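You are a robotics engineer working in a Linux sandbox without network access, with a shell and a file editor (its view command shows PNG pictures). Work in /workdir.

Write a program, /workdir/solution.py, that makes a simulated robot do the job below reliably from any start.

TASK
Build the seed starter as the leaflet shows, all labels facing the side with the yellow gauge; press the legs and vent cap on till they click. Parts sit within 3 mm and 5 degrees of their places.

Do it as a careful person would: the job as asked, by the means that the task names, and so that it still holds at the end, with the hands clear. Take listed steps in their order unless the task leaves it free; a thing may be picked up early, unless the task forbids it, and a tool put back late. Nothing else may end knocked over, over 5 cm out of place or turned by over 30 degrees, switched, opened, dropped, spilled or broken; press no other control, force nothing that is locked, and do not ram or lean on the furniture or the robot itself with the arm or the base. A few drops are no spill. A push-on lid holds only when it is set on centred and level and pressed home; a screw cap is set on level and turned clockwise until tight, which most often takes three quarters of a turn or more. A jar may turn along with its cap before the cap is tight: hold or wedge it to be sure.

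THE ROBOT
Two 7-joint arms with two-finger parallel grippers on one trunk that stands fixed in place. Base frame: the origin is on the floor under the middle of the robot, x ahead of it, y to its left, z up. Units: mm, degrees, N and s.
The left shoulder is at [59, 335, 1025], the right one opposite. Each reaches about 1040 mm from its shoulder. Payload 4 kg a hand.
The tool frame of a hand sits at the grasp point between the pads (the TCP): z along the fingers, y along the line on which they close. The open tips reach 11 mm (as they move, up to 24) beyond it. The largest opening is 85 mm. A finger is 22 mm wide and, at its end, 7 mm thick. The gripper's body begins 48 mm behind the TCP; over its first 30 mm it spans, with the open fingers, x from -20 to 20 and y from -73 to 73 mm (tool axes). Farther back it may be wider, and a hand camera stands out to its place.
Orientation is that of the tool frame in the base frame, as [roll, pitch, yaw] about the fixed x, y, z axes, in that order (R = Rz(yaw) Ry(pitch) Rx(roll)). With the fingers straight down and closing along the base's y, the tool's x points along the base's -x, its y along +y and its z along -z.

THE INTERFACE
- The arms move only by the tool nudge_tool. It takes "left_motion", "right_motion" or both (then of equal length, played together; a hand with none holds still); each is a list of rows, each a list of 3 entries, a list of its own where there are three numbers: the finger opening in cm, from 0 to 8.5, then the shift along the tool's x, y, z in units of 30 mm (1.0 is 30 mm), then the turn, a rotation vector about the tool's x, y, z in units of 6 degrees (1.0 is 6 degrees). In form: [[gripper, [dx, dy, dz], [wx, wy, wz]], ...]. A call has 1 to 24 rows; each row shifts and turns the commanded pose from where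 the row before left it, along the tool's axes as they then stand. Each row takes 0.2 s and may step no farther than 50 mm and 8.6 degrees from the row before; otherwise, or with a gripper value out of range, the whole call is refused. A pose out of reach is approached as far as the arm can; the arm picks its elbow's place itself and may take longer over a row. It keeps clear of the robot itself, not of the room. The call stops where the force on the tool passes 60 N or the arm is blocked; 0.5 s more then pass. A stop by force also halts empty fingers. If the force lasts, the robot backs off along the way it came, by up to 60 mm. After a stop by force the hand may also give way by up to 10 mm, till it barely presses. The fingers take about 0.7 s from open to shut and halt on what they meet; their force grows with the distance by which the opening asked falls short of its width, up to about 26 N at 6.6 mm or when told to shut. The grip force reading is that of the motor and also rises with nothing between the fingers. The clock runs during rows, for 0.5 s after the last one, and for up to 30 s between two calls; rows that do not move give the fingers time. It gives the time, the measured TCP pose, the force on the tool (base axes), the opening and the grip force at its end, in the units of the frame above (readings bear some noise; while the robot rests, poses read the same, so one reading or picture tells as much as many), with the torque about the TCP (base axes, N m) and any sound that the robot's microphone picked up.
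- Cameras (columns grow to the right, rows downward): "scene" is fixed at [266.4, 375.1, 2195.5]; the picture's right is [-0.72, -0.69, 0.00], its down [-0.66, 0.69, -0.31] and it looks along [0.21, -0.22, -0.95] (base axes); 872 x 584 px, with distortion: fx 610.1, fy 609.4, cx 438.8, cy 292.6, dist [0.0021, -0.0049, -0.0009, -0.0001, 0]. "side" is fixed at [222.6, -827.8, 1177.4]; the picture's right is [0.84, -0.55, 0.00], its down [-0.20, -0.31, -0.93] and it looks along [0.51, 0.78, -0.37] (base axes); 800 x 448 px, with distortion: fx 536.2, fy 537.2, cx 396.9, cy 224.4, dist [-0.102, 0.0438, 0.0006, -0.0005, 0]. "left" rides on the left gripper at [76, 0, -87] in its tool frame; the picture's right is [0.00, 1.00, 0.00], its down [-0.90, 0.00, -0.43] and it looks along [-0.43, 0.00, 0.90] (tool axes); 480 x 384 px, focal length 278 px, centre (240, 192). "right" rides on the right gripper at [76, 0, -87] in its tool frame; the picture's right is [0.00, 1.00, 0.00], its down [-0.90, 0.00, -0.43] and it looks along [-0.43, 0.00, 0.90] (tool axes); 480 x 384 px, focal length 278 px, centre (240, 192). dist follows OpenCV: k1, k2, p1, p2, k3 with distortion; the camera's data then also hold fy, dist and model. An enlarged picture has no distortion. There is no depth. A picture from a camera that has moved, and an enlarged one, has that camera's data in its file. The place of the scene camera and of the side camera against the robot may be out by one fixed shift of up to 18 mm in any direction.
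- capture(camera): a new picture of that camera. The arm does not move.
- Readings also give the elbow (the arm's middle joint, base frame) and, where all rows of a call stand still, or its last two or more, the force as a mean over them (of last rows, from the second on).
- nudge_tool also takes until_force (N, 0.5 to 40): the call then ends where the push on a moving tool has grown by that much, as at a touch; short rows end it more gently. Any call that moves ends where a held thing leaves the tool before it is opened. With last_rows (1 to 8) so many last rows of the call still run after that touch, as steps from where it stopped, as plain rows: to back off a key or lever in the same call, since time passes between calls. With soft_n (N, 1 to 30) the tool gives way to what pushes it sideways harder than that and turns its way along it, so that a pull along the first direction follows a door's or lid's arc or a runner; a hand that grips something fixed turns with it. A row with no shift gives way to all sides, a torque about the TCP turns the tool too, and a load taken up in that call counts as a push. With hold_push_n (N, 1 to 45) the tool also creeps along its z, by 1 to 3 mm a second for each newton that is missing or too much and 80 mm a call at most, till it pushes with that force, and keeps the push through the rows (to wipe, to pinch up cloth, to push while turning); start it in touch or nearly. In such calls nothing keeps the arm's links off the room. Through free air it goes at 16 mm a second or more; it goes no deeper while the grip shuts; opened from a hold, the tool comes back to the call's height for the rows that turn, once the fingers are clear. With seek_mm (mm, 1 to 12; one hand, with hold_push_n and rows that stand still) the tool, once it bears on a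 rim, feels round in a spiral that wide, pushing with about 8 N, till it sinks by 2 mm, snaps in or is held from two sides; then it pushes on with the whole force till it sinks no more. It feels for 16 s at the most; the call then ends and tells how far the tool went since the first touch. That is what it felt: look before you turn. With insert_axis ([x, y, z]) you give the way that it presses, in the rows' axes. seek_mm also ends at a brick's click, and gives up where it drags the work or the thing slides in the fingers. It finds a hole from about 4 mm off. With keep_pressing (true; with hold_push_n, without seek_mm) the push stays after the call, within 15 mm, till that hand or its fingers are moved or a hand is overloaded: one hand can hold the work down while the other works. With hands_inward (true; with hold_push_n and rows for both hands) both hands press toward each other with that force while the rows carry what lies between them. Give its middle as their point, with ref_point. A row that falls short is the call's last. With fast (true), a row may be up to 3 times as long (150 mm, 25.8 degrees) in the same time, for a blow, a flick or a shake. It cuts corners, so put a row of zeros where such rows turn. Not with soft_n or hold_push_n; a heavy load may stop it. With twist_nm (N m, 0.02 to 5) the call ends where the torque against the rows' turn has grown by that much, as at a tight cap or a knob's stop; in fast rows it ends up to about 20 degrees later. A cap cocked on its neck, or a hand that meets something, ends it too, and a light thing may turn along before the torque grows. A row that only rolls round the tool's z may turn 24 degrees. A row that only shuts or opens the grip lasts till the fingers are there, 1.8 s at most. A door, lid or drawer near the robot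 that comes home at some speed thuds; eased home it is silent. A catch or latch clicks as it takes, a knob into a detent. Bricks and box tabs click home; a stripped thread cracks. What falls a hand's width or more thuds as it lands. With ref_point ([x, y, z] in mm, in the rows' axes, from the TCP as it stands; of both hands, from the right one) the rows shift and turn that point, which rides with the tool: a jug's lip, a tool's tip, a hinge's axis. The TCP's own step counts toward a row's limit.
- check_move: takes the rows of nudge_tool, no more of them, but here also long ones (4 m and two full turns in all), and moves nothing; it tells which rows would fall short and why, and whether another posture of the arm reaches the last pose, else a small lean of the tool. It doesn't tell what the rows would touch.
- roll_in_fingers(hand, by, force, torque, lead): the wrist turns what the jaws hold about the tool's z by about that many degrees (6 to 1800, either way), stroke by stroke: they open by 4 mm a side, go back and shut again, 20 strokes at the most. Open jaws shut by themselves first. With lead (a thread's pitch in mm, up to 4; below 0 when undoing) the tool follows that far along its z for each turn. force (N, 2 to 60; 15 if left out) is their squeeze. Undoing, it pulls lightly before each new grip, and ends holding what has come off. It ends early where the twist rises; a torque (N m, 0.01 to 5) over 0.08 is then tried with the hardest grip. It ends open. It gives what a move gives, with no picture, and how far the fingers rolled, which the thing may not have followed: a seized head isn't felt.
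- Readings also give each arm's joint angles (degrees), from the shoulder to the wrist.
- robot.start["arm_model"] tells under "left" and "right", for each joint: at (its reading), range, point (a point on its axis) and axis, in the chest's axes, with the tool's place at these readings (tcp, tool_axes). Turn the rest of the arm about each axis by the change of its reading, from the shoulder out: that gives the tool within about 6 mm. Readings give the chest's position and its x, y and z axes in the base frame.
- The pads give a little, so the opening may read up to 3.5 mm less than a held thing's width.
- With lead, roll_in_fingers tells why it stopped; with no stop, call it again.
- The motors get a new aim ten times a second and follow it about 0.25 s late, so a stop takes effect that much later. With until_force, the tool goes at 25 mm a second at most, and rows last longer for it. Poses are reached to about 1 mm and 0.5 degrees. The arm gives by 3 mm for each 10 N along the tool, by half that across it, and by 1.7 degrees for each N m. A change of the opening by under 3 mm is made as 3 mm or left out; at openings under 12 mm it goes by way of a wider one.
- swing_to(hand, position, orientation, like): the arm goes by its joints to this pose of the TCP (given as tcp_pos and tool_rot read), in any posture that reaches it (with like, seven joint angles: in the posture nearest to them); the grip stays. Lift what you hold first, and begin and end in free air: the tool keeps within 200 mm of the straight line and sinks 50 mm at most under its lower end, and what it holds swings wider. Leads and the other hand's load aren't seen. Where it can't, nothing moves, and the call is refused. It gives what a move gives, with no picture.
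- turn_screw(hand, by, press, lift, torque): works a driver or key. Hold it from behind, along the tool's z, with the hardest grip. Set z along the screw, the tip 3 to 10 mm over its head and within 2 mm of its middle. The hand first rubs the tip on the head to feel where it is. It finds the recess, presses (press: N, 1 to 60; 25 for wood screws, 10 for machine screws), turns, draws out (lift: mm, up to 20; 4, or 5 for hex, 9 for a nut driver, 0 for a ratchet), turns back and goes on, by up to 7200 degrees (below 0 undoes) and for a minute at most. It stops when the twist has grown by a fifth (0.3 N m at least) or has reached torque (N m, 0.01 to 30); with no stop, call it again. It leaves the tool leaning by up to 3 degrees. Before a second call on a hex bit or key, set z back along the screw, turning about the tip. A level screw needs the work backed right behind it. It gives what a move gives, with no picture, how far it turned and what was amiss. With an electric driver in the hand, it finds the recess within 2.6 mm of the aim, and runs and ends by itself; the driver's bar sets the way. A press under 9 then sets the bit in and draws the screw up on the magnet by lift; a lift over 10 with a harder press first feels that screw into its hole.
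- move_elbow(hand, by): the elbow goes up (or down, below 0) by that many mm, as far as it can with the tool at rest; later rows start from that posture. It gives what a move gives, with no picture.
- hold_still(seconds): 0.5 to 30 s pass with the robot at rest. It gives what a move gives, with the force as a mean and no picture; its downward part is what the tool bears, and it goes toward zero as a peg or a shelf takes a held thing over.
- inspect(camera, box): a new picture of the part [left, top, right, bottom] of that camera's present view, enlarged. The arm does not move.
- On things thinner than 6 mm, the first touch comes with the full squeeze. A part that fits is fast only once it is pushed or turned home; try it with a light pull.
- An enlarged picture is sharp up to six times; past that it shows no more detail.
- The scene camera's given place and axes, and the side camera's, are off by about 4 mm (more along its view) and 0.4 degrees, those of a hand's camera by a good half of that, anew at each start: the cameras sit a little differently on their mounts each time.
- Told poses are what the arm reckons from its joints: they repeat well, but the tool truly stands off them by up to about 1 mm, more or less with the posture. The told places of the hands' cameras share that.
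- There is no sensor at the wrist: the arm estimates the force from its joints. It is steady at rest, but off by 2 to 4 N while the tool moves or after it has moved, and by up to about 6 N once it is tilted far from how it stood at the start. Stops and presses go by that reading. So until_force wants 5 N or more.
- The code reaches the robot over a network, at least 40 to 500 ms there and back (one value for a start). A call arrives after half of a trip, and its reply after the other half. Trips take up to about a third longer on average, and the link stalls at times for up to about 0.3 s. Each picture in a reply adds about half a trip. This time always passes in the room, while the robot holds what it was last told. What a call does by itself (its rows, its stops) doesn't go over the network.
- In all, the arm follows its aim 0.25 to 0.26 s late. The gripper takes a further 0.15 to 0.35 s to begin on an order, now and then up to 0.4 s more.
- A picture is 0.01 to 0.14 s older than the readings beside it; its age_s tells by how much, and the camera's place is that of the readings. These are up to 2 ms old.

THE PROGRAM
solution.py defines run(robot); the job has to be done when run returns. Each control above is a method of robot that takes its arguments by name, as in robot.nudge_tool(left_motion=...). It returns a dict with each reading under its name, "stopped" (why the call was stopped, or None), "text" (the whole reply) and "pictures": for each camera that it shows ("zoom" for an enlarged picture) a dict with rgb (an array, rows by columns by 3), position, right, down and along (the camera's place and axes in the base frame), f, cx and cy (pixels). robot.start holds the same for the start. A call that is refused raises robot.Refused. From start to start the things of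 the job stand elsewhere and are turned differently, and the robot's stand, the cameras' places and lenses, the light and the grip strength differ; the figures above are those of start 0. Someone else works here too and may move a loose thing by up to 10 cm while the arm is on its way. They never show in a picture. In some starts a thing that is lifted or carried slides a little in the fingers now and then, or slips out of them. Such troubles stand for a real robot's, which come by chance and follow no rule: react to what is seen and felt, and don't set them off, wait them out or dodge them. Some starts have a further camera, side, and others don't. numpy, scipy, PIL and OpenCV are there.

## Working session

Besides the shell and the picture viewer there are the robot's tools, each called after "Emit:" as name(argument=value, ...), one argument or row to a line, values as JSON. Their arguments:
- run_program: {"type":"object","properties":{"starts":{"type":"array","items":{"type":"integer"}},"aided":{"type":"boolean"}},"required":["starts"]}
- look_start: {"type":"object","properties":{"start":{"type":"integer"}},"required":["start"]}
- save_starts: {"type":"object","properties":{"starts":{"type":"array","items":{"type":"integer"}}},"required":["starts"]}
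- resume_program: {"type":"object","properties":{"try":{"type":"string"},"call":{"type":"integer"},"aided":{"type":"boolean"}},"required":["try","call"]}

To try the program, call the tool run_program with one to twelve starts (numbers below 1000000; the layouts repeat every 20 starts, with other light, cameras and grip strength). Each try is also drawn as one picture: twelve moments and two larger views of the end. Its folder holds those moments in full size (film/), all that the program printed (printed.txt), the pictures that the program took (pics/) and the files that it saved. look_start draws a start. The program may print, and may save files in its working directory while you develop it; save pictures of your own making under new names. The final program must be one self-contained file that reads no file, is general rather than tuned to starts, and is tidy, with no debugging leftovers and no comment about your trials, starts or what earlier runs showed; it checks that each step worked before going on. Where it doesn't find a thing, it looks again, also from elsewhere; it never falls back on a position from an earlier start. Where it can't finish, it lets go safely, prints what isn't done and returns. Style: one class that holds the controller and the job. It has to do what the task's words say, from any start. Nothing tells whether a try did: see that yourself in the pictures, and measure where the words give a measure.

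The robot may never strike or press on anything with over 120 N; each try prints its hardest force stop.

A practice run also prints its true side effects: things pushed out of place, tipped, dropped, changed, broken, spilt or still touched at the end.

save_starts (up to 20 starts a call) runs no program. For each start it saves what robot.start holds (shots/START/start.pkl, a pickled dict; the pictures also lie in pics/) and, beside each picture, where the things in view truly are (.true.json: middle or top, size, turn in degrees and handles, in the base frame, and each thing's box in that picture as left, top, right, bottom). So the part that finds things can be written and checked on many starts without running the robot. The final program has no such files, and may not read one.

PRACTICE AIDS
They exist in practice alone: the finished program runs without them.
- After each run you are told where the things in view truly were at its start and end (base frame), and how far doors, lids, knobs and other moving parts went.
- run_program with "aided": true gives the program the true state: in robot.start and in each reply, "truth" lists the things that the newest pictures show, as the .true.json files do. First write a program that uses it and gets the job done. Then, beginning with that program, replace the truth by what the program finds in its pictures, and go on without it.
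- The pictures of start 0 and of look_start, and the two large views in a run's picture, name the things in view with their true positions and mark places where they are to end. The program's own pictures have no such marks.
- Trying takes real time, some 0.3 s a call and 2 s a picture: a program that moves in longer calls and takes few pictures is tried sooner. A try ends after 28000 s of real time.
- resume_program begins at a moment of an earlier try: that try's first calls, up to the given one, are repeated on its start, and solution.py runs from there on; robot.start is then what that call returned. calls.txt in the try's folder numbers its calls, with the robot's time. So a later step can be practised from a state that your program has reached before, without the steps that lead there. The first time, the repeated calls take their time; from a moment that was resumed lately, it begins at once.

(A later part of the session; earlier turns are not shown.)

```bash
cd /workdir && cat src/45_survey.py src/47_strays.py
```

```text
    def recognise(self, pictures, kind, spot):
        """A thing of this kind at a spot of the table, with the score of its outlines."""
        x, y, yaw = spot
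        if kind == "leg":
            guesses = [lying((x, y, self.table + 8), yaw + turn, 50) for turn in (90, -90)]
        else:
            guesses = [upright((x, y, self.table + (13 if kind == "deck" else 0)), yaw)]
        pose, score = max((self.fit(pictures, kind, guess, spread_of(kind)) for guess in guesses),
                          key=lambda found: found[1])
        if kind == "pot":
            pose = self.along_slot(pictures, pose)
        return part(kind, pose, score=score)

    def orient(self, pictures, thing):
        """Settles what a thing's outlines leave open about the way that it is turned."""
        roll = wrapped(2 * azimuth(thing.pose[2, :3])) / 2
        if thing.kind == "pot":
            thing.pose = self.along_slot(pictures, thing.pose)
        elif thing.kind == "cap":
            thing.pose = self.holes_on_top(pictures, thing.pose)
        elif thing.kind in LABEL_ORDER and 45 < tilt_of(thing.pose) < 135 and abs(roll) < 12:
            # So slight a roll is an error of sight, and so is a place under the table's top.
            pose = thing.pose @ upright((0, 0, 0), roll)
            thing.pose = raised(pose, max(self.table + 1 - middle_of(thing)[2], 0))

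    def along_slot(self, pictures, pose):
        """A pot's pose, turned so that its dark slot lies along its y axis."""
        line = np.c_[np.zeros(8), [-9, -8, -7, -6, 6, 7, 8, 9], np.full(8, 57.0)]

        def lightness(turned):
            points = carried(turned, line)
            return sum(np.log(self.sample(picture, self.project(picture, points)[0][None])
                              + 8).mean() for picture in pictures
                       if self.in_sight(picture, carried(pose, [(0, 0, 57)]))[0])
        return min((pose, pose @ upright((0, 0, 0), 90)), key=lightness)

    def holes_on_top(self, pictures, pose):
        """A cap's pose, overturned if its holes show on its foot or are missing from its top."""
        height = SHAPES["cap"].height
        other = overturned(pose, height)

        def speckle(face):
            points, total = carried(face, ring(10, height)), 0
            for picture in pictures:
                facing = unit(picture.pose[:3, 3] - points[0]) @ face[:3, 2]
                light = np.log(self.sample(picture, self.project(picture, points)[0][None]) + 8)
                if facing > 0.3 and self.in_sight(picture, points).all():
                    total += facing * (abs(np.diff(light[0, :, 1])).mean() - 0.2)
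            return total
        return max((pose, other), key=speckle)

    def standing(self):
        """All known things that are in no hand."""
        held = [load.thing for load in self.load.values() if load]
        return [thing for thing in self.things if not any(thing is each for each in held)]

    def screens(self, thing):
        """What may hide a thing from a camera; of the dome only the chimney does."""
        return [(other.pose, SHAPES[other.kind].boxes[-1 if other.kind == "dome" else 0:])
                for other in self.things
                if other is not thing and np.linalg.norm(other.pose - thing.pose) < 300]

    def views(self, hands, point, distance):
        """Hands with poses and their strain, clear of all things, that look at a point."""
        distance += self.summit() - self.table - CHIMNEY_TOP
        tools = np.array([tool_pose(point, heading, lean) @ pose_at(
            -carried(CAMERA_MOUNT, (0, -0.15 * distance, distance)))
            for heading in range(-180, 180, 15) for lean in (0, 12, 25, 38, 50)])
        return [(hand, tool, cost) for hand in hands
                for cost, tool in zip(self.strain(hand, tools), tools)
                if cost < 3 and self.aloft(hand, tool)[2, 3] < tool[2, 3] + 5]

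    def look_from(self, hand, tool, points):
        """Takes an empty hand to a pose and gives its picture of some points."""
        self.give_way(hand)
        self.grip[hand] = 85.0
        self.travel(hand, tool)
        return self.close_up(hand, points, 0)

    def sight_tray(self, hand):
        """Pictures of the tray from several sides, each with the pegs and their pixels."""
        arm = azimuth(self.tray.pose[:3, 3] - self.shoulder[hand])
        pegs = np.array([(x, y, 13.6) for x, y in PEG_PLACES])
        sightings = []
        for turn, lean in ((0, 25), (-55, 25), (-100, 0), (55, 25), (100, 0)):
            guess = self.tray.pose
            options = self.views([hand], guess[:3, 3], 285)
            self.require(options, "reaching over the tray")
            _, tool, _ = min(options, key=lambda option: option[2] + (
                (self.heading(hand, option[1]) - arm - turn) / 15) ** 2
                + ((180 - tilt_of(option[1]) - lean) / 20) ** 2)
            picture = self.look_from(hand, tool, carried(guess, ring(250, 0)))
            spots = self.spot([picture], np.tile(guess[:2, 3], 2) + (-200, -240, 200, 240),
                              ["tray"])["tray"]
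            if not spots:
                continue
            pose = self.recognise([picture], "tray", spots[0]).pose
            pose, score = self.fit([picture], "tray", pose, (2, 2, 5, 0.4, 0.4, 1))
            if pose[:3, 0] @ guess[:3, 0] < 0:
                pose = pose @ upright((0, 0, 0), 180)
            if score > 0.6:
                self.tray.pose = upright(pose[:3, 3], turn_of(pose)[2])
                seen = pegs[self.in_sight(picture, carried(pose, pegs))]
                sightings.append((picture, seen, self.project(picture, carried(pose, seen))[0]))
        self.require(len(sightings) > 2, "finding the tray")
        self.note_white([each[0] for each in sightings])
        return sightings

    def sight_pads(self, pictures):
        """A hand camera's view of its own pads, with points on them and their pixels."""
        views = [Record(**{**vars(picture), "pose": CAMERA_MOUNT, "told": CAMERA_MOUNT,
                           "screens": [(np.eye(4), SHAPES["pads"].boxes)]}) for picture in pictures]
        pose, score = self.fit(views, "pads", np.eye(4), (2.5, 2.5, 2.5, 0.2, 0.2, 0.4), np.eye(4))
        self.require(score > 0.4, "seeing the fingers")
        points = np.array(list(product((-10, 10), (-43, 43), [7])))
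        return views[0], points, self.project(views[0], carried(pose, points))[0]

    def calibrate(self):
        """Finds the tray's pose, the table's height and how each hand's camera sits."""
        trays = {hand: self.sight_tray(hand) for hand in HANDS}
        pads = [self.sight_pads([each[0] for each in trays[hand]]) for hand in HANDS]

        def miss(picture, points, pixels):
            picture.pose = picture.told @ self.camera_error[picture.camera]
            return self.project(picture, points)[0] - pixels

        def misses(values):
            self.table = values[2]
            self.tray.pose = upright(values[:3], values[3])
            errors = values[4:].reshape(2, 2, 3)
            self.camera_error.update(zip(HANDS, (pose_at(*error) for error in errors)))
            found = [errors / [[2.3], [0.25]]] + [miss(*each) / 0.4 for each in pads]
            for picture, pegs, pixels in trays["left"] + trays["right"]:
                # The arm's own error shifts a whole picture, which tells less than its shape.
                off = miss(picture, carried(self.tray.pose, pegs), pixels)
                found.append((off - 0.7 * off.mean(0)) / 0.5)
            return np.concatenate([each.ravel() for each in found])
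        first = np.r_[self.tray.pose[:3, 3], turn_of(self.tray.pose)[2], np.zeros(12)]
        misses(least_squares(misses, first, loss="soft_l1").x)

    def gauge_side(self, pictures, tray):
        """The tray's pose, turned so that the yellow gauge lies towards its -x."""
        def yellowness(pose):
            middle = carried(pose, (-100, 0, 0))
            view = self.top_view(pictures, np.tile(middle[:2], 2) + (-25, -25, 25, 25),
                                 self.table + 25)
            return np.nansum(np.maximum(view[..., 1] - view[..., 2] - 0.6, 0))
        return max((tray, tray @ upright((0, 0, 0), 180)), key=yellowness)

    def bench(self):
        """The part of the table that the job takes up."""
        return np.tile(self.tray.pose[:2, 3], 2) + (-260, -660, 400, 660)

    def scene_pictures(self):
        """The scene camera's view of the bench in enlarged pieces."""
        for hand in HANDS:
            self.park(hand)
        whole = self.capture("scene")
        area = self.bench()
        grid = np.array([(x, y, self.table) for x in np.linspace(*area[::2], 12)
                         for y in np.linspace(*area[1::2], 24)])
        pixels, depth = self.project(whole, grid[self.in_sight(whole, grid)])
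        size = np.array(whole.rgb.shape[1::-1])
        tile = size * min(whole.focal[0] / np.median(depth), 1.0)
        low, high = np.maximum(pixels.min(0) - 8, 0), np.minimum(pixels.max(0) + 8, size)
        counts = np.maximum(np.ceil((high - low - tile) / (0.92 * tile)), 0).astype(int) + 1
        corners = [np.minimum(corner, size - tile)
                   for corner in product(*map(np.linspace, low, high - tile, counts))]
        return [self.enlarge("scene", corner, corner + tile) for corner in corners
                if ((pixels > corner) & (pixels < corner + tile)).all(1).sum() > 2]

    def overview(self, points):
        """The scene camera's picture, enlarged to the part that shows the points."""
        for hand in HANDS:
            self.park(hand)
        whole = self.capture("scene")
        pixels, _ = self.project(whole, points)
        return self.enlarge("scene", *np.clip([pixels.min(0), pixels.max(0)], 0,
                                              whole.rgb.shape[1::-1]))

    def find_tray(self):
        """Locates the tray and makes all three cameras agree about it."""
        for hand in HANDS:
            self.park(hand)
        whole = self.capture("scene")
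        area = (250, -500, 1050, 500)
        spots = self.spot([whole], area, ["tray"])["tray"]
        for point in product((550, 750), (-150, 150), [self.table]):
            spots = spots or self.spot(self.look_round(point, 300, 1), area, ["tray"])["tray"]
        self.require(spots, "finding the tray")
        seen = upright((*spots[0][:2], self.table), wrapped(2 * spots[0][2]) / 2)
        self.tray = part("tray", seen, loose=False)
        self.things = [self.tray]
        self.calibrate()
        close = [self.overview(carried(seen, oblong(140, 180, 0)))]
        for spread in ((7, 7, 12, 0.3, 0.3, 3), (1, 1, 8, 0.2, 0.2, 0.5)):
            seen, _ = self.fit(close, "tray", seen, spread)
        self.camera_error["scene"] = self.tray.pose @ inverse(seen)
        close[0].pose = self.camera_error["scene"] @ close[0].told
        self.tray.pose = self.gauge_side(close, self.tray.pose)
        self.note_white(close)

    def note_white(self, pictures):
        """Notes how the table round the tray shows in a camera, as a standard for colours."""
        area = np.tile(self.tray.pose[:2, 3], 2) + (-190, -280, 150, 280)
        self.white[pictures[0].camera] = self.table_colour(
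            self.top_view(pictures, area, self.table))

    def dazzled(self, camera):
        """Whether the table is burnt out in a camera's pictures."""
        return np.max(self.white.get(camera, 0)) > np.log(245)

    def blind_to(self, camera, thing):
        """A dazzled camera loses the clear dome, but none of the other things."""
        return thing.kind == "dome" and self.dazzled(camera)

    def has_room(self, thing):
        """Whether a thing's core is clear of all other known things."""
        corners = SHAPES[thing.kind].corners.reshape(-1, 3)
        core = 0.5 * (corners + corners.mean(0))
        points = carried(raised(thing.pose, SINKAGE), [*core, core.mean(0)])
        return self.gap(points, self.standing()).min() > 0

    def take_stock(self, pictures, area, kinds):
        """Adds the loose things that the pictures show and that are not known yet."""
        for kind, spots in self.spot(pictures, area, kinds).items():
            missing = self.missing(kind)
            found = [self.recognise(pictures, kind, spot) for spot in spots if missing]
            for thing in sorted(found, key=lambda thing: -thing.score):
                if missing and thing.score > SIGHTS[kind].sure and self.has_room(thing):
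                    self.things.append(thing)
                    missing -= 1

    def missing(self, kind):
        return COUNTS[kind] - sum(thing.kind == kind for thing in self.things)

    def forget(self, thing):
        """Takes a thing off the list, and with the rack the labels in it."""
        self.things = [other for other in self.things
                       if other is not thing and not (thing.kind == "rack" and other.slot)]
        self.trail[thing.kind] = thing

    def survey(self):
        """Finds the loose things with the scene camera and forgets those that are gone."""
        pictures = self.scene_pictures()
        for thing in self.standing():
            if thing.loose and thing.kind in SIGHTS and not thing.stray:
                pose, score = self.fit(pictures, thing.kind, thing.pose, spread_of(thing.kind),
                                       screens=self.screens(thing))
                if score < SIGHTS[thing.kind].sure:
                    self.forget(thing)
                elif np.linalg.norm(pose - thing.pose) > 2.2 * spread_of(thing.kind)[0]:
                    thing.pose, thing.exact = pose, False
        self.take_stock(pictures, self.bench(), [kind for kind in SIGHTS if kind != "tray"])
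        return pictures

    def read_rack(self):
        """Looks at the rack and notes which label stands in which of its slots."""
        if self.missing("rack"):
            return
        rack = self.loose("rack")[0]

        def awkwardness(tool, cost):
            slant = np.degrees(np.arcsin((tool @ CAMERA_MOUNT)[:3, 2] @ rack.pose[:3, 0]))
            return cost + ((abs(slant) - 30) / 8) ** 2 + 4 * (tool[:3, 1] @ rack.pose[:3, 0]) ** 2
        options = self.views(HANDS, carried(rack.pose, (0, 0, 50)), 270)
        if not options:
            return
        hand, tool, _ = min(options, key=lambda option: awkwardness(*option[1:]))
        picture = self.look_from(hand, tool, carried(rack.pose, skin([box(33, 126, 0, 95)], 500)))
        if not self.refit([picture], rack, (5, 7, 0.5, 0.2, 0.2, 2)):
            self.forget(rack)
            return
        self.things = [thing for thing in self.things if not thing.slot]
        self.fill_rack(rack)
        for place in RACK_PLACES:
            foot = rack.pose @ pose_at((0, place, RACK_FLOOR))
            face = carried(foot, list(product([0], (-7, -6, 6, 7), (50, 60, 70))))
            red, green, blue = np.median(np.log(self.sample(
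                picture, self.project(picture, face)[0][None]) + 8)[0], axis=0)
< truncated lines 281-291 >
...f(rack)[:2], self.table),
                            wrapped(2 * azimuth(rack.pose[:3, 0])) / 2)
        for label in self.things:
            if label.slot:
                label.pose = rack.pose @ pose_at((0, label.slot, RACK_FLOOR))

    # ---------------------------------------------------------- finding parts in any position

    def expected(self, picture):
        """For each pixel, the depth and the material of what is known to be there."""
        height, width = picture.rgb.shape[:2]
        pixels = np.stack(np.meshgrid(np.arange(0.5, width, 2), np.arange(0.5, height, 2)), -1)
        rays = np.dstack([(pixels - picture.centre) / picture.focal,
                          np.ones(pixels.shape[:2])]) @ picture.pose[:3, :3].T
        eye = picture.pose[:3, 3]
        depth = (self.table - eye[2]) / np.minimum(rays[..., 2], -0.01)
        material = np.zeros(depth.shape, int)
        names = list(MATERIALS)
        solids = [(pose, boxes + np.repeat((-2, 2), 3), "slate") for pose, boxes in picture.screens]
        for thing in self.standing():
            solids.append((thing.pose, SHAPES[thing.kind].boxes, MADE_OF[thing.kind]))
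            if thing.kind == "pot":
                solids.append((thing.pose, np.array([box(25, 25, 60, 61.2)]), "soil"))
        solids.append((self.tray.pose, np.array([box(5, 24, 0, 31, (-101, 0))]), "yellow"))
        for pose, boxes, name in solids:
            corners = self.project(picture, carried(pose, skin(boxes, 500)))[0] / 2
            (left, top), (right, bottom) = np.clip([corners.min(0), corners.max(0) + 2], 0,
                                                   width).astype(int)
            window = np.s_[top:bottom, left:right]
            hit = crossing(boxes, carried(inverse(pose), eye), rays[window] @ pose[:3, :3])
            material[window][hit < depth[window]] = names.index(name)
            depth[window] = np.minimum(depth[window], hit)
        return (each.repeat(2, 0).repeat(2, 1)[:height, :width] for each in (depth, material))

    def tints(self, picture):
        """A picture's colours in the terms of MATERIALS."""
        red, green, blue = np.moveaxis(np.log(picture.rgb + 8) - self.white[picture.camera], -1, 0)
        return np.dstack([red - green, blue - (red + green) / 2, (red + green + blue) / 3])

    def evidence(self, picture, kind):
        """Maps that are 1 where a part's colours show unexplained and -1 where they don't show."""
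        tints = self.tints(picture)
        shown = np.argmin([(((tints - mean) / spread) ** 2).sum(-1)
                           for mean, spread in MATERIALS.values()], 0)
        depth, known = self.expected(picture)
        scale = picture.focal[0] / np.median(depth)
        disc = cv2.getStructuringElement(cv2.MORPH_ELLIPSE, (2 * int(2.5 * scale) + 1,) * 2)
        maps = []
        for name in (MADE_OF[kind], "soil")[:1 + (kind == "pot")]:
            number = list(MATERIALS).index(name)
            mask = cv2.morphologyEx((shown == number).astype(np.uint8), cv2.MORPH_CLOSE, disc)
            explained = cv2.dilate((known == number).astype(np.uint8), disc)
            maps.append(np.where(mask, 1.0 - explained, -1.0).astype(np.float32))
        return Record(picture=picture, maps=np.array(maps), depth=depth, scale=scale)

    def clues(self, pictures, kind):
        """Places on the bench where a part's colour shows unexplained, likeliest first."""
        found, area = [], self.bench() + (60, 0, -150, 0)
        last = self.trail.get(kind, self.tray)
        if kind == "dome":
            return [np.r_[middle_of(last)[:2], self.table + 80]]
        size = np.sort(np.ptp(SHAPES[kind].points, axis=0))[1] / 3
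        for picture in pictures:
            view = self.evidence(picture, kind)
            mask = np.maximum(view.maps, 0).max(0)
            peaks = (cv2.GaussianBlur(mask, (0, 0), size * view.scale)
                     - cv2.blur(mask, (int(14 * size * view.scale),) * 2))
            for _ in range(12):
                row, column = np.unravel_index(peaks.argmax(), peaks.shape)
                point = carried(picture.pose, view.depth[row, column] * np.r_[
                    ((column, row) - picture.centre) / picture.focal, 1])
                away = np.hypot(*(point - last.pose[:3, 3])[:2])
                if (peaks[row, column] > 0.12 and point[2] < self.table + 170
                        and (point[:2] > area[:2]).all() and (point[:2] < area[2:]).all()):
                    found.append((away / 400 - peaks[row, column], len(found), point))
                cv2.circle(peaks, (int(column), int(row)), int(5 * size * view.scale), 0, -1)
        return [point for _, _, point in sorted(found)]

    def backing(self, view, maps, points, layers=0):
        """The evidence at points; none where something known hides them."""
        pixels, depth = self.project(view.picture, points)
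        size = np.array(view.depth.shape[::-1])
        column, row = np.moveaxis(np.clip(pixels + 0.5, 0, size - 1).astype(int), -1, 0)
        seen = ((pixels > 0) & (pixels < size - 1)).all(-1) & (depth < view.depth[row, column] + 9)
        return maps[layers, row, column] * seen

    def cover(self, views, blurred, kind, middles, turns):
        """For each trial pose, how much of the part's area lies on its colours."""
        hull = patches(kind)
        across = turns.as_matrix().transpose(0, 2, 1).astype(np.float32)
        points, normals = hull.points @ across + middles[:, None], hull.normals @ across
        total = -np.maximum(self.table - 2 - points[..., 2].min(1), 0) / 40
        for view, maps in zip(views, blurred):
            facing = normals @ unit(view.picture.pose[:3, 3] - middles)[..., None]
            total = total + 4 / len(views) * np.mean(
                np.maximum(facing[..., 0], 0) * self.backing(view, maps, points, hull.soil), 1)
        return total

    def match_colours(self, pictures, kind, point):
        """Poses near a point at which a part covers its colours in all pictures, best first."""
        views = [self.evidence(picture, kind) for picture in pictures]
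        chance, size = self.chance, radius_of(kind)

        def blurred(width):
            """The maps, widened first so that a thing seen edge-on does not fade out."""
            return [np.array([cv2.GaussianBlur(
                cv2.dilate(each, np.ones((2 * int(0.7 * width * view.scale) + 1,) * 2)), (0, 0),
                width * view.scale) for each in view.maps]) for view in views]
        middles = (chance.uniform((-1, -1, 0), (1, 1, 1), (60000, 3)) * (30 + size, 30 + size, 170)
                   + (*point[:2], self.table))
        rough = blurred(size / 8)
        merit = sum(self.backing(view, maps.max(0)[None] + 0.5, middles)
                    for view, maps in zip(views, rough))
        middles = middles[np.argsort(-merit)[:500]].repeat(6, 0)
        turns = Rotation.random(len(middles), random_state=chance)
        best = np.argsort(-self.cover(views, rough, kind, middles, turns))[:48]
        middles, turns = middles[best], turns[best]
        for share in np.repeat((1, 0.6, 0.35, 0.2, 0.1, 0.05), 3):
            steps = chance.normal(size=(len(middles), 24, 6)) * share
            steps[:, 0] = 0
            steps = steps.reshape(-1, 6)
            index = np.arange(len(middles)).repeat(24)
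            middles = middles[index] + steps[:, :3] * size / 6
            turns = Rotation.from_rotvec(steps[:, 3:] * 0.35) * turns[index]
            merit = self.cover(views, blurred(size * share / 12), kind, middles, turns)
            best = merit.reshape(-1, 24).argmax(1) + np.arange(0, len(merit), 24)
            best = best[np.argsort(-merit[best])[:max(len(best) - 2, 1)]]
            middles, turns = middles[best], turns[best]
        return merit[best[0]], [
            pose_at(middle, turn) @ pose_at((0, 0, -SHAPES[kind].height / 2))
            for middle, turn in zip(middles, turns.as_rotvec(degrees=True))]

    def chimney_near(self, pictures, point):
        """The place near a point at which all pictures show a white patch like the chimney."""
        across = np.arange(-200, 201, 5)
        places = np.stack(np.meshgrid(point[0] + across, point[1] + across,
                                      self.table + np.arange(85, 200, 5)), -1)
        places = places.reshape(len(across), -1, 3)
        merit = -np.linalg.norm((places - point)[..., :2], axis=-1) / 70
        for picture in pictures:
            tints = self.tints(picture)
            mask = np.float32((abs(tints - MATERIALS["white"][0])[..., :2] < 0.04).all(-1)
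                              & (tints[..., 2] > 0.08))
            pixels, depth = self.project(picture, places)
            scale = picture.focal[0] / np.median(depth)
            peaks = (cv2.GaussianBlur(mask, (0, 0), 10 * scale)
                     - cv2.blur(mask, (int(90 * scale),) * 2))
            merit += np.log(np.maximum(self.sample(Record(rgb=peaks), pixels), 0) + 0.03)
        return places.reshape(-1, 3)[merit.argmax()]

    def likely_poses(self, pictures, kind, point):
        """Guesses at the pose of a part near a point, and how far they may be out."""
        if kind == "dome":
            # It has no colour to go by, but hangs under its chimney.
            chimney = self.chimney_near(pictures, point)
            return [pose_at(chimney, (x, y, 0)) @ upright((0, 0, -CAP_LEVEL), yaw) for x, y, yaw in
                    product((0, -15, 15), (0, -15, 15), range(0, 180, 20))], (7, 7, 8, 5, 5, 6)
        merit, poses = self.match_colours(pictures, kind, point)
        guesses = []
        for pose in poses if merit > 0.15 else ():
            if len(guesses) < 6 and all(pose[:3, 2] @ other[:3, 2] < 0.98 for other in guesses):
                guesses += [pose, overturned(pose, SHAPES[kind].height)]
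        if kind in LABEL_ORDER:
            # Colours hardly tell how a label is rolled; most often it lies on a face.
            guesses += [pose @ upright((0, 0, 0), azimuth(pose[2, :3])) for pose in guesses]
        if kind == "leg":
            # Its pin shows so little that colours may be out by the pin's length.
            guesses += [pose @ pose_at((0, 0, z)) for pose in guesses for z in (-10, 10)]
        if kind == "deck":
            # It is too broad to flip over, and colours may be out by one of its windows.
            guesses = [pose @ pose_at((0, y, 0)) for pose in guesses if pose[2, 2] > 0
                       for y in (0, -60, 60)]
        return guesses, (1.5, 1.5, 1.5, 3, 3, 3)

    def identify(self, pictures, kind, point):
        """The part that the pictures show near a point, however it lies, or None."""
        guesses, spread = self.likely_poses(pictures, kind, point)
        screens = [(raised(pose, -SINKAGE), boxes)
                   for pose, boxes in self.screens(part(kind, upright(point)))]
        thing = None
        for guess in guesses:
            pose, score = self.fit(pictures, kind, guess, spread, None, screens)
            score -= max(self.table - 2 - carried(pose, SHAPES[kind].points)[:, 2].min(), 0) / 10
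            if score > (thing.score if thing else 0.5):
                thing = part(kind, pose, exact=True, stray=True, score=score)
        if thing:
            self.orient(pictures, thing)
        return thing

    def shows_colour(self, pictures, thing):
        """Whether a part's colours back its outlines, which clutter alone can feign."""
        views = [self.evidence(picture, thing.kind) for picture in pictures]
        cover = self.cover(views, [view.maps for view in views], thing.kind, middle_of(thing)[None],
                           Rotation.from_matrix(thing.pose[None, :3, :3]))
        return thing.score + cover[0] > 0.88

    def look_round(self, point, radius, count):
        """Hand pictures of a place, each from a side that differs from those before."""
        around = ring(radius, 0) + point
        screens = self.screens(part(None, upright(point)))
        options = []
        for hand, tool, cost in self.views(HANDS, point, 230 + 0.6 * radius):
            view = self.view_from(hand, tool, 85)
            seen = self.in_sight(view, ring(20, 10)[::4] + point, screens).mean()
            options.append(Record(hand=hand, tool=tool, side=unit(view.pose[:3, 3] - point),
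                                  cost=cost + 5 * (1 - seen) + 6 * self.dazzled(hand)))
        pictures, sides = [], []

        def demerit(option):
            apart = angle_between(np.array(sides or [UP]), option.side).min()
            return (option.cost + 2 * self.parked[option.hand]
                    + (max(40 - apart, 0) / 4 if sides else apart / 8))
        while options and len(pictures) < count:
            best = min(options, key=demerit)
            options = [option for option in options if option.side @ best.side < 0.99]
            sides.append(best.side)
            pictures.append(self.look_from(best.hand, best.tool, np.r_[around, around + 40 * UP]))
        return pictures

    def examine(self, kind, point):
        """Looks at a place from three sides and adds the part that shows there, if any."""
        pictures = self.look_round(point, 40 + radius_of(kind), 3)
        thing = len(pictures) > 1 and self.identify(pictures, kind, point)
        if (thing and (kind == "dome" or self.shows_colour(pictures, thing))
                and (kind in ("deck", "dome", "cap") or self.has_room(thing))):
            self.things.append(thing)

    def glances(self, kind):
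        """Pictures in which a missing part may show: of its last place, then of the whole bench."""
        last = self.trail.get(kind)
        if last and not last.stray:
            yield self.look_round(np.r_[middle_of(last)[:2], self.table + 20], 200, 1)
        pictures = self.survey()
        if kind in LABEL_ORDER:
            self.read_rack()
        yield pictures
        for y, x in product((-440, -220, 0, 220, 440), (-90, 90)):
            point = self.tray.pose[:3, 3] + (x, y, 0)
            pictures = self.look_round(point, 200, 1)
            if pictures and kind in SIGHTS:
                self.take_stock(pictures, np.tile(point[:2], 2) + (-250, -250, 250, 250), [kind])
            yield pictures

    def search(self, kind):
        """Looks for the missing parts of a kind till all are known or no place is left."""
        if kind in LABEL_ORDER and self.missing("rack"):
            self.survey()
            self.read_rack()
        visited = []
        for pictures in self.glances(kind) if self.missing(kind) else ():
            for point in self.clues(pictures, kind)[:4] if self.missing(kind) else ():
                if self.missing(kind) and all(np.linalg.norm(point - other) > 40
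                                              for other in visited):
                    visited.append(point)
                    self.examine(kind, point)
            if not self.missing(kind):
                return
```

```bash
cd /workdir && cat src/60_skills.py
```

```text
    # ------------------------------------------------------------------------- looking closely

    def viewpoint(self, hand, tool, thing):
        """A clear pose over a tool pose from which the hand's camera sees most of a thing."""
        load = self.load[hand]
        options = []
        for rise, ahead, aside in product((0, 30, 60), (0, -35, 35, -70), (0, -35, 35)):
            shift = carried(upright((0, 0, 0), self.heading(hand, tool)), (ahead, aside, 0))
            pose = self.within_reach(hand, raised(self.aloft(hand, shifted(tool, shift)), rise))
            if load:
                load.thing.pose = pose @ load.hold
            view = self.view_from(hand, pose, load.width if load else 85)
            points = carried(thing.pose, SHAPES[thing.kind].points)
            seen = self.in_sight(view, points[::2], self.screens(thing)).mean()
            options.append((np.hypot(ahead, aside) / 600 + pose[2, 3] / (300 if load else 1000)
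                            - seen + min(self.strain(hand, pose), 20) / 40, len(options), pose))
        return min(options)[2]

    def refit(self, pictures, thing, *spreads, pivot=None):
        """Corrects a thing's pose by pictures, by a wider spread only if that fits far better.

        Returns the score of the fit, or 0 if none convinces.
        """
        guess, least, best = thing.pose, CONVINCING.get(thing.kind, 0.55), 0
        for spread in spreads:
            pose, score = self.fit(pictures, thing.kind, guess, spread, pivot, self.screens(thing))
            if score > least:
                thing.pose, least, best = pose, score - 0.04, score
            least += 0.12
            if least > 0.95:
                break
        return best

    def picture_of(self, hand, thing, margin=12):
        return self.close_up(hand, carried(thing.pose, SHAPES[thing.kind].points), margin)

    def confirm(self, picture, thing):
        """Makes sure of a loose thing's place and of its neighbours' before the hand goes down."""
        if thing.slot:
            rack = self.loose("rack")[0]
            found = self.refit([picture], rack, (2, 3, 0.5, 0.4, 0.2, 1))
            self.fill_rack(rack)
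            if found and self.fit([picture], thing.kind, thing.pose, spread_of(thing.kind),
                                  screens=self.screens(thing))[1] > 0.5:
                return True
            # A rack that was moved by the width of a slot fits as well as one that was not.
            self.forget(rack)
            return False
        for other in self.standing():
            if other.loose and other is not thing and not other.exact and self.gap(
                    carried(thing.pose, SHAPES[thing.kind].points), [other]).min() < 60:
                other.exact = self.refit([picture], other, spread_of(other.kind)) > 0
        thing.exact = self.refit([picture], thing, spread_of(thing.kind)) > 0
        if thing.exact:
            self.orient([picture], thing)
        return thing.exact

    def check_load(self, hand):
        """Measures how the load really sits in the fingers, unless they hide it."""
        load, tool = self.load[hand], self.tool(hand)
        thing, pivot = load.thing, tool @ load.pivot
        self.require(self.holds(hand), f"keeping hold of the {thing.kind}")
        thing.pose = guess = tool @ load.hold
        picture = self.picture_of(hand, thing)
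        # A pot shows too little of a slight tilt, and hangs as it was taken.
        tilt = 0.1 if thing.kind == "pot" else 1
        best = self.refit([picture], thing, (1, 0.3, 1, 0.5 * tilt, 1.2 * tilt, 0.7),
                          (2, 0.3, 2, 0.5 * tilt, 4 * tilt, 1), (6, 0.3, 6, 0.5, 12, 2),
                          pivot=pivot)
        # After a poor fit it may have slid and swung far; a label seen edge-on would not tell.
        if best < 0.8 and load.width > 5:
            for sink, swing in product((0, 10), range(-24, 25, 8)):
                slid = pivot @ pose_at((0, 0, -sink), (0, swing, 0))
                pose, score = self.fit([picture], thing.kind, slid @ inverse(pivot) @ guess,
                                       (3, 0.3, 4, 0.5, 4, 1), slid, self.screens(thing))
                if score > max(best, 0.93):
                    thing.pose, best = pose, score
        load.hold = inverse(tool) @ thing.pose

    # ------------------------------------------------------------------------- handling things

    def holds(self, hand):
        load = self.load[hand]
        return bool(load) and max(load.width - 5, 1) < self.opening(hand) < load.width + 4

    def take_hold(self, hand, thing, hold):
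        """Shuts the fingers on a thing; they centre it between them."""
        before = self.grip[hand]
        self.set_grip(hand, 0)
        slip = (inverse(self.tool(hand)) @ thing.pose @ hold.tool)[:3, 3] * (1, 0, 1)
        place = pose_at(slip) @ inverse(hold.tool)
        self.load[hand] = Record(thing=thing, hold=place, pivot=place @ hold.pivot,
                                 width=hold.width, origin=thing.pose, slot=thing.slot)
        if not self.holds(hand):
            self.load[hand] = None
            self.set_grip(hand, before)
        self.require(self.load[hand], f"gripping the {thing.kind}")
        thing.slot, thing.stray, self.tried = None, False, []

    def let_go(self, hand, play=6):
        load = self.load[hand]
        self.set_grip(hand, max(load.width + play, 12))
        load.thing.pose = self.tool(hand) @ load.hold
        self.load[hand] = None

    def rise(self, hand):
        self.aim[hand] = self.tool(hand)
        return self.glide(hand, self.aloft(hand, self.aim[hand]), pace=30)

    def review(self, thing, plan, seat):
        """Takes a close look at a thing; returns the plan as that look leaves it."""
        self.give_way(plan.hand)
        self.open_wide(plan.hand)
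        if self.blind_to(plan.hand, thing):
            picture = self.overview(carried(thing.pose, ring(190, 40)))
        else:
            self.travel(plan.hand, self.viewpoint(plan.hand, thing.pose @ plan.grasp.tool, thing))
            picture = self.picture_of(plan.hand, thing, 55)
        self.require(self.confirm(picture, thing), f"finding the {thing.kind} at its place")
        plan, _ = self.route([thing], seat)
        self.require(plan, f"finding a grasp on the {thing.kind}")
        return plan

    def pick(self, thing, plan):
        """Goes down round a thing, grips it and lifts it."""
        hand, tool = plan.hand, thing.pose @ plan.grasp.tool
        up = unit(UP - tool[2, 1] * tool[:3, 1])
        top = carried(thing.pose, SHAPES[thing.kind].points)[:, 2].max()
        tips = carried(tool, hand_points(round(plan.grasp.width))[0])[:, 2].min()
        above = shifted(tool, up * (max(top - tips, 0) + 12) / up[2])
        self.give_way(hand)
        self.tried.append(tool)
        self.require(self.travel(hand, self.aloft(hand, above)), f"reaching the {thing.kind}")
        self.set_grip(hand, max(plan.grasp.width + plan.play, 12))
        # Under the deck the finger tips may land on one of its slats.
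        spare = 9 if thing.kind == "deck" else 3
        clear = self.glide(hand, above, pace=30) and self.feel_down(
            hand, shifted(tool, up * 2 * plan.grasp.flat), 2 if plan.grasp.flat else 4, up) < spare
        self.require(clear, f"getting the fingers round the {thing.kind}")
        if plan.grasp.flat:
            self.feel_down(hand, shifted(tool, -7 * up), 0.6, up)
            self.follow(hand, [shifted(self.tool(hand), -3 * up)])
        self.take_hold(hand, thing, plan.grasp)
        self.require(self.rise(hand) and self.holds(hand), f"lifting the {thing.kind}")

    def touch(self, thing, plan):
        """Sets the finger tips on a thing."""
        hand, tool = plan.hand, thing.pose @ plan.grasp.tool
        self.give_way(hand)
        self.set_grip(hand, plan.grasp.width)
        self.require(self.travel(hand, raised(tool, 22)), f"reaching the {thing.kind}")
        self.feel_down(hand, raised(tool, -6))

    def drag(self, thing, plan):
        """Draws a flat thing along under a light push of the finger tips."""
        self.tried.append(thing.pose @ plan.grasp.tool)
        self.touch(thing, plan)
        start, shift = raised(self.tool(plan.hand), -2.5), (plan.seat - thing.pose)[:3, 3]
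        self.follow(plan.hand, [shifted(start, shift * share) for share in np.linspace(0, 1, 16)])
        self.rise(plan.hand)
        thing.pose, thing.stray = plan.seat, False

    def hand_over(self, giver, plan):
        """Holds a slender thing out over the tray, top up, for the other hand to take."""
        taker, load = plan.hand, self.load[giver]
        thing = load.thing
        point = np.minimum(self.tray.pose[:3, 3], (640, np.inf, np.inf))
        lean = np.sign(load.hold[0, 2]) * (45 + plan.grasp.lean / 2)
        tool = self.above_all(giver, tool_pose(point, -90 * HANDS[giver] * np.sign(lean), lean))
        self.require(self.carry(giver, tool), f"carrying the {thing.kind}")
        self.check_load(giver)
        towards = azimuth(-load.hold[2, :3])
        spin = towards if thing.kind == "leg" else 180 * round(towards / 180)
        load.hold = load.hold @ upright((0, 0, 0), spin)
        thing.pose = self.tool(giver) @ load.hold
        goal = thing.pose @ plan.grasp.tool
        self.grip[taker] = 40.0
        self.require(self.travel(taker, goal @ pose_at((0, 0, -60))) and self.glide(
            taker, goal, pace=12) and self.holds(giver), f"reaching for the {thing.kind}")
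        self.take_hold(taker, thing, plan.grasp)
        self.let_go(giver, 16)
        self.glide(giver, tool @ pose_at((0, 0, -80)), pace=25)
        self.park(giver)

    @staticmethod
    def settle(thing, step):
        """Notes a seated thing's place and turn as seen, but upright and at its seat's height."""
        top = carried(thing.pose, (0, 0, SHAPES[thing.kind].height))
        turn = turn_of(inverse(step.seat) @ thing.pose)[2] if SHAPES[thing.kind].turns else 0
        thing.pose = upright((*top[:2], step.seat[2, 3]),
                             azimuth(step.seat[:3, 0]) + wrapped(2 * turn) / 2)

    @staticmethod
    def seat_of(step):
        """Where a step's part belongs, given where the parts under it were last seen."""
        moves = [base.thing.pose @ inverse(base.seat) for base in step.bases]
        return np.mean(moves, 0) @ step.seat if moves else step.seat

    def sight_bases(self, hand, step):
        """Looks at what a part is to stand on, with the hand that is to set it there."""
        points = np.vstack([carried(base.thing.pose, SHAPES[base.kind].points)
                            for base in step.bases])
        picture = self.close_up(hand, points, 7)
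        moves, unseen = [], []
        for base in step.bases:
            before = base.thing.pose
            if step.kind == "dome":
                # Through the dome the deck is best told by the white pins of its legs.
                pose, score = self.fit([picture], "pins", before, (2, 2, 0.3, 0.2, 0.2, 0.7))
                base.thing.pose = pose if score > 0.55 else before
            else:
                self.refit([picture], base.thing, (1.5, 1.5, 0.3, 0.2, 0.2, 0.5))
            if base.thing.pose is before:
                unseen.append(base.thing)
            else:
                self.settle(base.thing, base)
                moves.append((base.thing.pose - before)[:3, 3])
        for thing in unseen if moves else ():
            thing.pose = shifted(thing.pose, np.mean(moves, 0))

    @staticmethod
    def corner_first(seat, goal, side):
        """The dome's way into the deck's rim: a corner, then the near edge, then all the rest."""
        corner = seat @ pose_at((-75, 116 * side, 0))
        # How far the corner is drawn in along x and y, and how far the dome is tipped towards it.
        stages = [(4.5, 6, 3, 4.5), (4.5, -2, 3, 4.5), (4.5, -2, 0, 4.5), (4.5, 0, 0, 4.5),
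                  (-3.5, 0, 0, 4.5), (-3.5, 0, 0, 0), (0, 0, 0, 0)]
        return [corner @ pose_at((x, -side * y, 1), (-side * roll, -pitch, 0))
                @ inverse(corner) @ goal for pair in zip(stages, stages[1:])
                for x, y, roll, pitch in np.linspace(*pair, 6)]

    def lower_load(self, hand, step, spin, drop=0.0):
        """Brings the load down on a seat, aiming anew each time that it catches on something."""
        load, kind = self.load[hand], step.kind
        slotted = kind in LABEL_ORDER and tilt_of(step.seat) < 45
        entry = ENTRY[kind] - drop if step.bases or slotted else 5
        wide, side = 7 if kind in LABEL_ORDER else 1.5, HANDS[hand]
        for nudge in ((0, 0), (0, 0), (0, wide), (0, -wide), (1.5, 0), (-1.5, 0)):
            goal = self.seat_of(step) @ spin @ inverse(load.hold)
            view = (self.viewpoint(hand, goal, step.bases[0].thing) if len(step.bases) == 1
                    else self.aloft(hand, goal))
            self.require(self.carry(hand, view), f"carrying the {kind}")
            self.check_load(hand)
            if step.bases:
                self.sight_bases(hand, step)
            seat = shifted(self.seat_of(step), (*nudge, drop))
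            goal = seat @ spin @ inverse(load.hold)
            first, *rest = (self.corner_first(seat, goal, side) if kind == "dome" and step.bases
                            else [goal])
            over = self.aloft(hand, first)
            lead = self.way(hand, self.aim[hand], raised(over, max(
                self.aim[hand][2, 3] - over[2, 3], 0)), 30)
            self.require(self.glide(hand, raised(first, entry + 15), lead=lead, pace=30),
                         f"bringing the {kind} down")
            pace, beyond, short = 2.5 if entry > 20 else 1.2, 0 if drop else 5, np.inf
            if not rest or (self.feel_down(hand, first, pace) < 3.5 and self.follow(hand, rest)):
                short = self.feel_down(hand, raised(goal, -beyond), pace) - beyond
            self.require(self.holds(hand), f"keeping hold of the {kind}")
            if short < SLACK[kind] or self.clicked:
                return
            self.rise(hand)
            side = -side
        raise RuntimeError(f"fitting the {kind} in")

    def set_down(self, hand, place):
        """Puts the load down in a clear place."""
        thing = self.load[hand].thing
        self.lower_load(hand, Record(kind=thing.kind, seat=place, bases=[]), np.eye(4))
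        self.let_go(hand)
        thing.pose = place
        self.rise(hand)
        if on_edge(thing):
            self.forget(thing)

    def press(self, hand):
        """Pushes straight down in stages till there is a click, then eases off."""
        start = self.aim[hand] = self.tool(hand)
        for _ in range(9):
            if self.clicked or self.force(hand)[2] > 33:
                break
            stage = (start - self.tool(hand))[:3, 3] * (1, 1, 0) - 3 * UP
            self.follow(hand, [shifted(self.aim[hand], stage * share) for share in (0.5, 1)])
        self.follow(hand, [raised(self.tool(hand), -1)])

    def tap(self, thing):
        """Presses home with the finger tips a part that stands on its seat without a click."""
        height, opening = CLICKING[thing.kind]
        plan = self.plan(thing, [grasp((0, 0, height), heading, lean, opening) for lean in LEANS
                                 for heading in range(0, 360, 15)], None)
        self.require(plan, f"reaching the {thing.kind} to press it")
        self.touch(thing, plan)
        self.press(plan.hand)
        self.rise(plan.hand)
        return plan.hand

    def nearest_seat(self, thing, step):
        return min(self.like_seats(thing, self.seat_of(step)),
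                   key=lambda seat: np.linalg.norm(seat - thing.pose))

    def sits(self, thing, step):
        """Whether a thing stands on a step's seat."""
        model, miss = SHAPES[thing.kind], inverse(self.nearest_seat(thing, step)) @ thing.pose
        middle = UP * model.height / 2
        return (np.linalg.norm((carried(miss, middle) - middle)[:2]) < 3.5
                and (carried(miss, model.points) - model.points)[:, 2].max()
                < {"dome": 3.2, "pot": 7}.get(thing.kind, 4.2)
                and np.linalg.norm(turn_of(miss)[:2 + bool(model.turns)]) < 4.5)

    def check_seat(self, hand, thing, step):
        """Looks at a thing that was let go, and ticks its step off if it has clicked or sits."""
        def shows_seated(pictures, spread):
            seen = self.refit(pictures, thing, spread, (4, 4, 5, 4, 4, 4))
            self.require(seen or self.clicked, f"seeing the {thing.kind} on its seat")
            return self.clicked or self.sits(thing, step)
        thing.pose = self.nearest_seat(thing, step)
        self.open_wide(hand)
        self.travel(hand, self.viewpoint(hand, self.aim[hand], thing))
        seated = not self.blind_to(hand, thing) and shows_seated(
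            [self.picture_of(hand, thing)], (1.5, 1.5, 2, 1.5, 1.5, 1.5))
        # One view tells a height poorly, so a doubt is settled from three sides.
        if seated or shows_seated(self.look_round(middle_of(thing), 40 + radius_of(thing.kind), 3),
                                  (2, 2, 4, 2, 2, 2)):
            self.tick_off(thing, step)

    def tick_off(self, thing, step):
        self.settle(thing, step)
        thing.loose, step.thing = False, thing

    # --------------------------------------------------------------------------------- the job

    def loose(self, kind):
        return [thing for thing in self.things if thing.kind == kind and thing.loose]

    def unload(self, hand):
        """Sets down what is in a hand, where it came from or where there is room, if it can."""
        load = self.load[hand]
        self.give_way(hand)
        self.rise(hand)
        places = [load.origin] if load.slot or load.thing.kind == "deck" else self.rests(load.thing)
        hold = Record(tool=inverse(load.hold), width=load.width, cost=0)
        plan = places and self.plan(load.thing, [hold], places, [hand], fetch=False)
        try:
            self.require(plan, "finding room")
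            self.set_down(hand, plan.seat)
            load.thing.slot = load.slot
            return True
        except RuntimeError:
            if self.opening(hand) > 1:
                tool = self.tool(hand)
                self.feel_down(hand, raised(tool, self.table - self.lowest(hand, tool)), 3)
            return False

    def recover(self):
        """Gets both hands empty and clear; tells whether a load was set down in a known place."""
        known = False
        for hand in sorted(HANDS, key=lambda hand: bool(self.load[hand])):
            if self.load[hand]:
                self.set_grip(hand, 0)
                known = self.opening(hand) > 1 and self.unload(hand)
            if self.load[hand]:
                self.let_go(hand)
            self.rise(hand)
        return known

    def bring(self, thing, plan, step):
        """Fetches a part and seats it, or moves it to where it can be taken better."""
        seat = self.seat_of(step)
        if not thing.stray:
            plan = self.review(thing, plan, seat)
        if plan.move == "drag":
            self.drag(thing, plan)
            return
        self.pick(thing, plan)
        if plan.move == "aside":
            self.set_down(plan.hand, plan.seat)
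            return
        if plan.taker:
            self.hand_over(plan.hand, plan.taker)
            plan = plan.taker
        hand = plan.hand
        self.lower_load(hand, step, inverse(seat) @ plan.seat, plan.drop)
        if step.kind in CLICKING:
            self.press(hand)
        self.let_go(hand)
        self.rise(hand)
        if step.kind in CLICKING and not self.clicked:
            thing.pose = self.nearest_seat(thing, step)
            hand = self.tap(thing)
        self.check_seat(hand, thing, step)

    def try_step(self, step):
        """Makes one move towards a step; parts that have strayed go first."""
        self.search(step.kind)
        parts = self.loose(step.kind)
        suspects, self.clicked = parts, False
        try:
            for thing in parts:
                if thing.stray and self.sits(thing, step):
                    if step.kind in CLICKING:
                        self.check_seat(self.tap(thing), thing, step)
                    else:
                        self.tick_off(thing, step)
                    return
            plan, thing = self.route([each for each in parts if each.stray], self.seat_of(step))
            if not plan:
                plan, thing = self.route(parts, self.seat_of(step))
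            self.require(plan, f"finding a {step.kind} that can be taken")
            suspects = [thing]
            self.bring(thing, plan, step)
        except (RuntimeError, self.robot.Refused):
            for thing in () if self.recover() else suspects:
                self.forget(thing)
            raise

    def persist(self, action, done, tries, trouble):
        """Repeats an action till its end is reached, and raises the last trouble if it is not."""
        for _ in range(tries):
            try:
                action()
            except (RuntimeError, self.robot.Refused) as error:
                trouble = error
            if done():
                return
        raise RuntimeError(trouble)

    def install(self, step):
        self.persist(lambda: self.try_step(step), lambda: step.thing, 12,
                     f"seating the {step.kind}")

    def leaflet(self):
        """The steps in their order, each with its part, its seat and the steps under it."""
        def step(kind, place, level, bases=()):
            return Record(kind=kind, seat=self.tray.pose @ pose_at((*place, level)), bases=bases,
                          thing=None)
        pegs = [step("peg", place, 0) for place in PEG_PLACES]
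        for peg in pegs:
            peg.thing = part("peg", peg.seat, loose=False)
            self.things.append(peg.thing)
        legs = [step("leg", place, TRAY_FLOOR, [peg]) for place, peg in zip(PEG_PLACES, pegs)]
        deck = step("deck", (0, 0), DECK_LEVEL, legs)
        pots = [step("pot", place, TRAY_FLOOR, [deck]) for place in POT_PLACES]
        labels = [step(kind, place, TRAY_FLOOR + SLOT_FLOOR, [pot])
                  for kind, place, pot in zip(2 * LABEL_ORDER, POT_PLACES, pots)]
        dome = step("dome", (0, 0), DECK_LEVEL + DECK_PLATE, [deck])
        cap = step("cap", (0, 0), DECK_LEVEL + DECK_PLATE + CAP_LEVEL, [dome])
        return [*legs, deck, *pots, *labels, dome, cap]

    def prepare(self):
        """Finds the tray and all that lies about it."""
        self.find_tray()
        self.steps = self.leaflet()
        self.survey()
        self.read_rack()
        for kind in dict.fromkeys(step.kind for step in self.steps):
            self.search(kind)
        # The frame of slats that the deck lies on stays behind and takes up as much room as a tray.
        self.shunned = [part("tray", raised(deck.pose, -13)) for deck in self.loose("deck")]

    def build(self):
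        """Does the job, or else stops with empty hands and tells what is left."""
        try:
            self.persist(self.prepare, lambda: self.steps, 3, "finding the tray")
            for step in self.steps:
                if not step.thing:
                    self.install(step)
        except RuntimeError as trouble:
            left = ", ".join(step.kind for step in self.steps if not step.thing) or "any part"
            print(f"Failed in {trouble}. Not in place: {left}.")
        for hand in HANDS:
            self.park(hand)


def run(robot):
    SeedStarterBuilder(robot).build()
```

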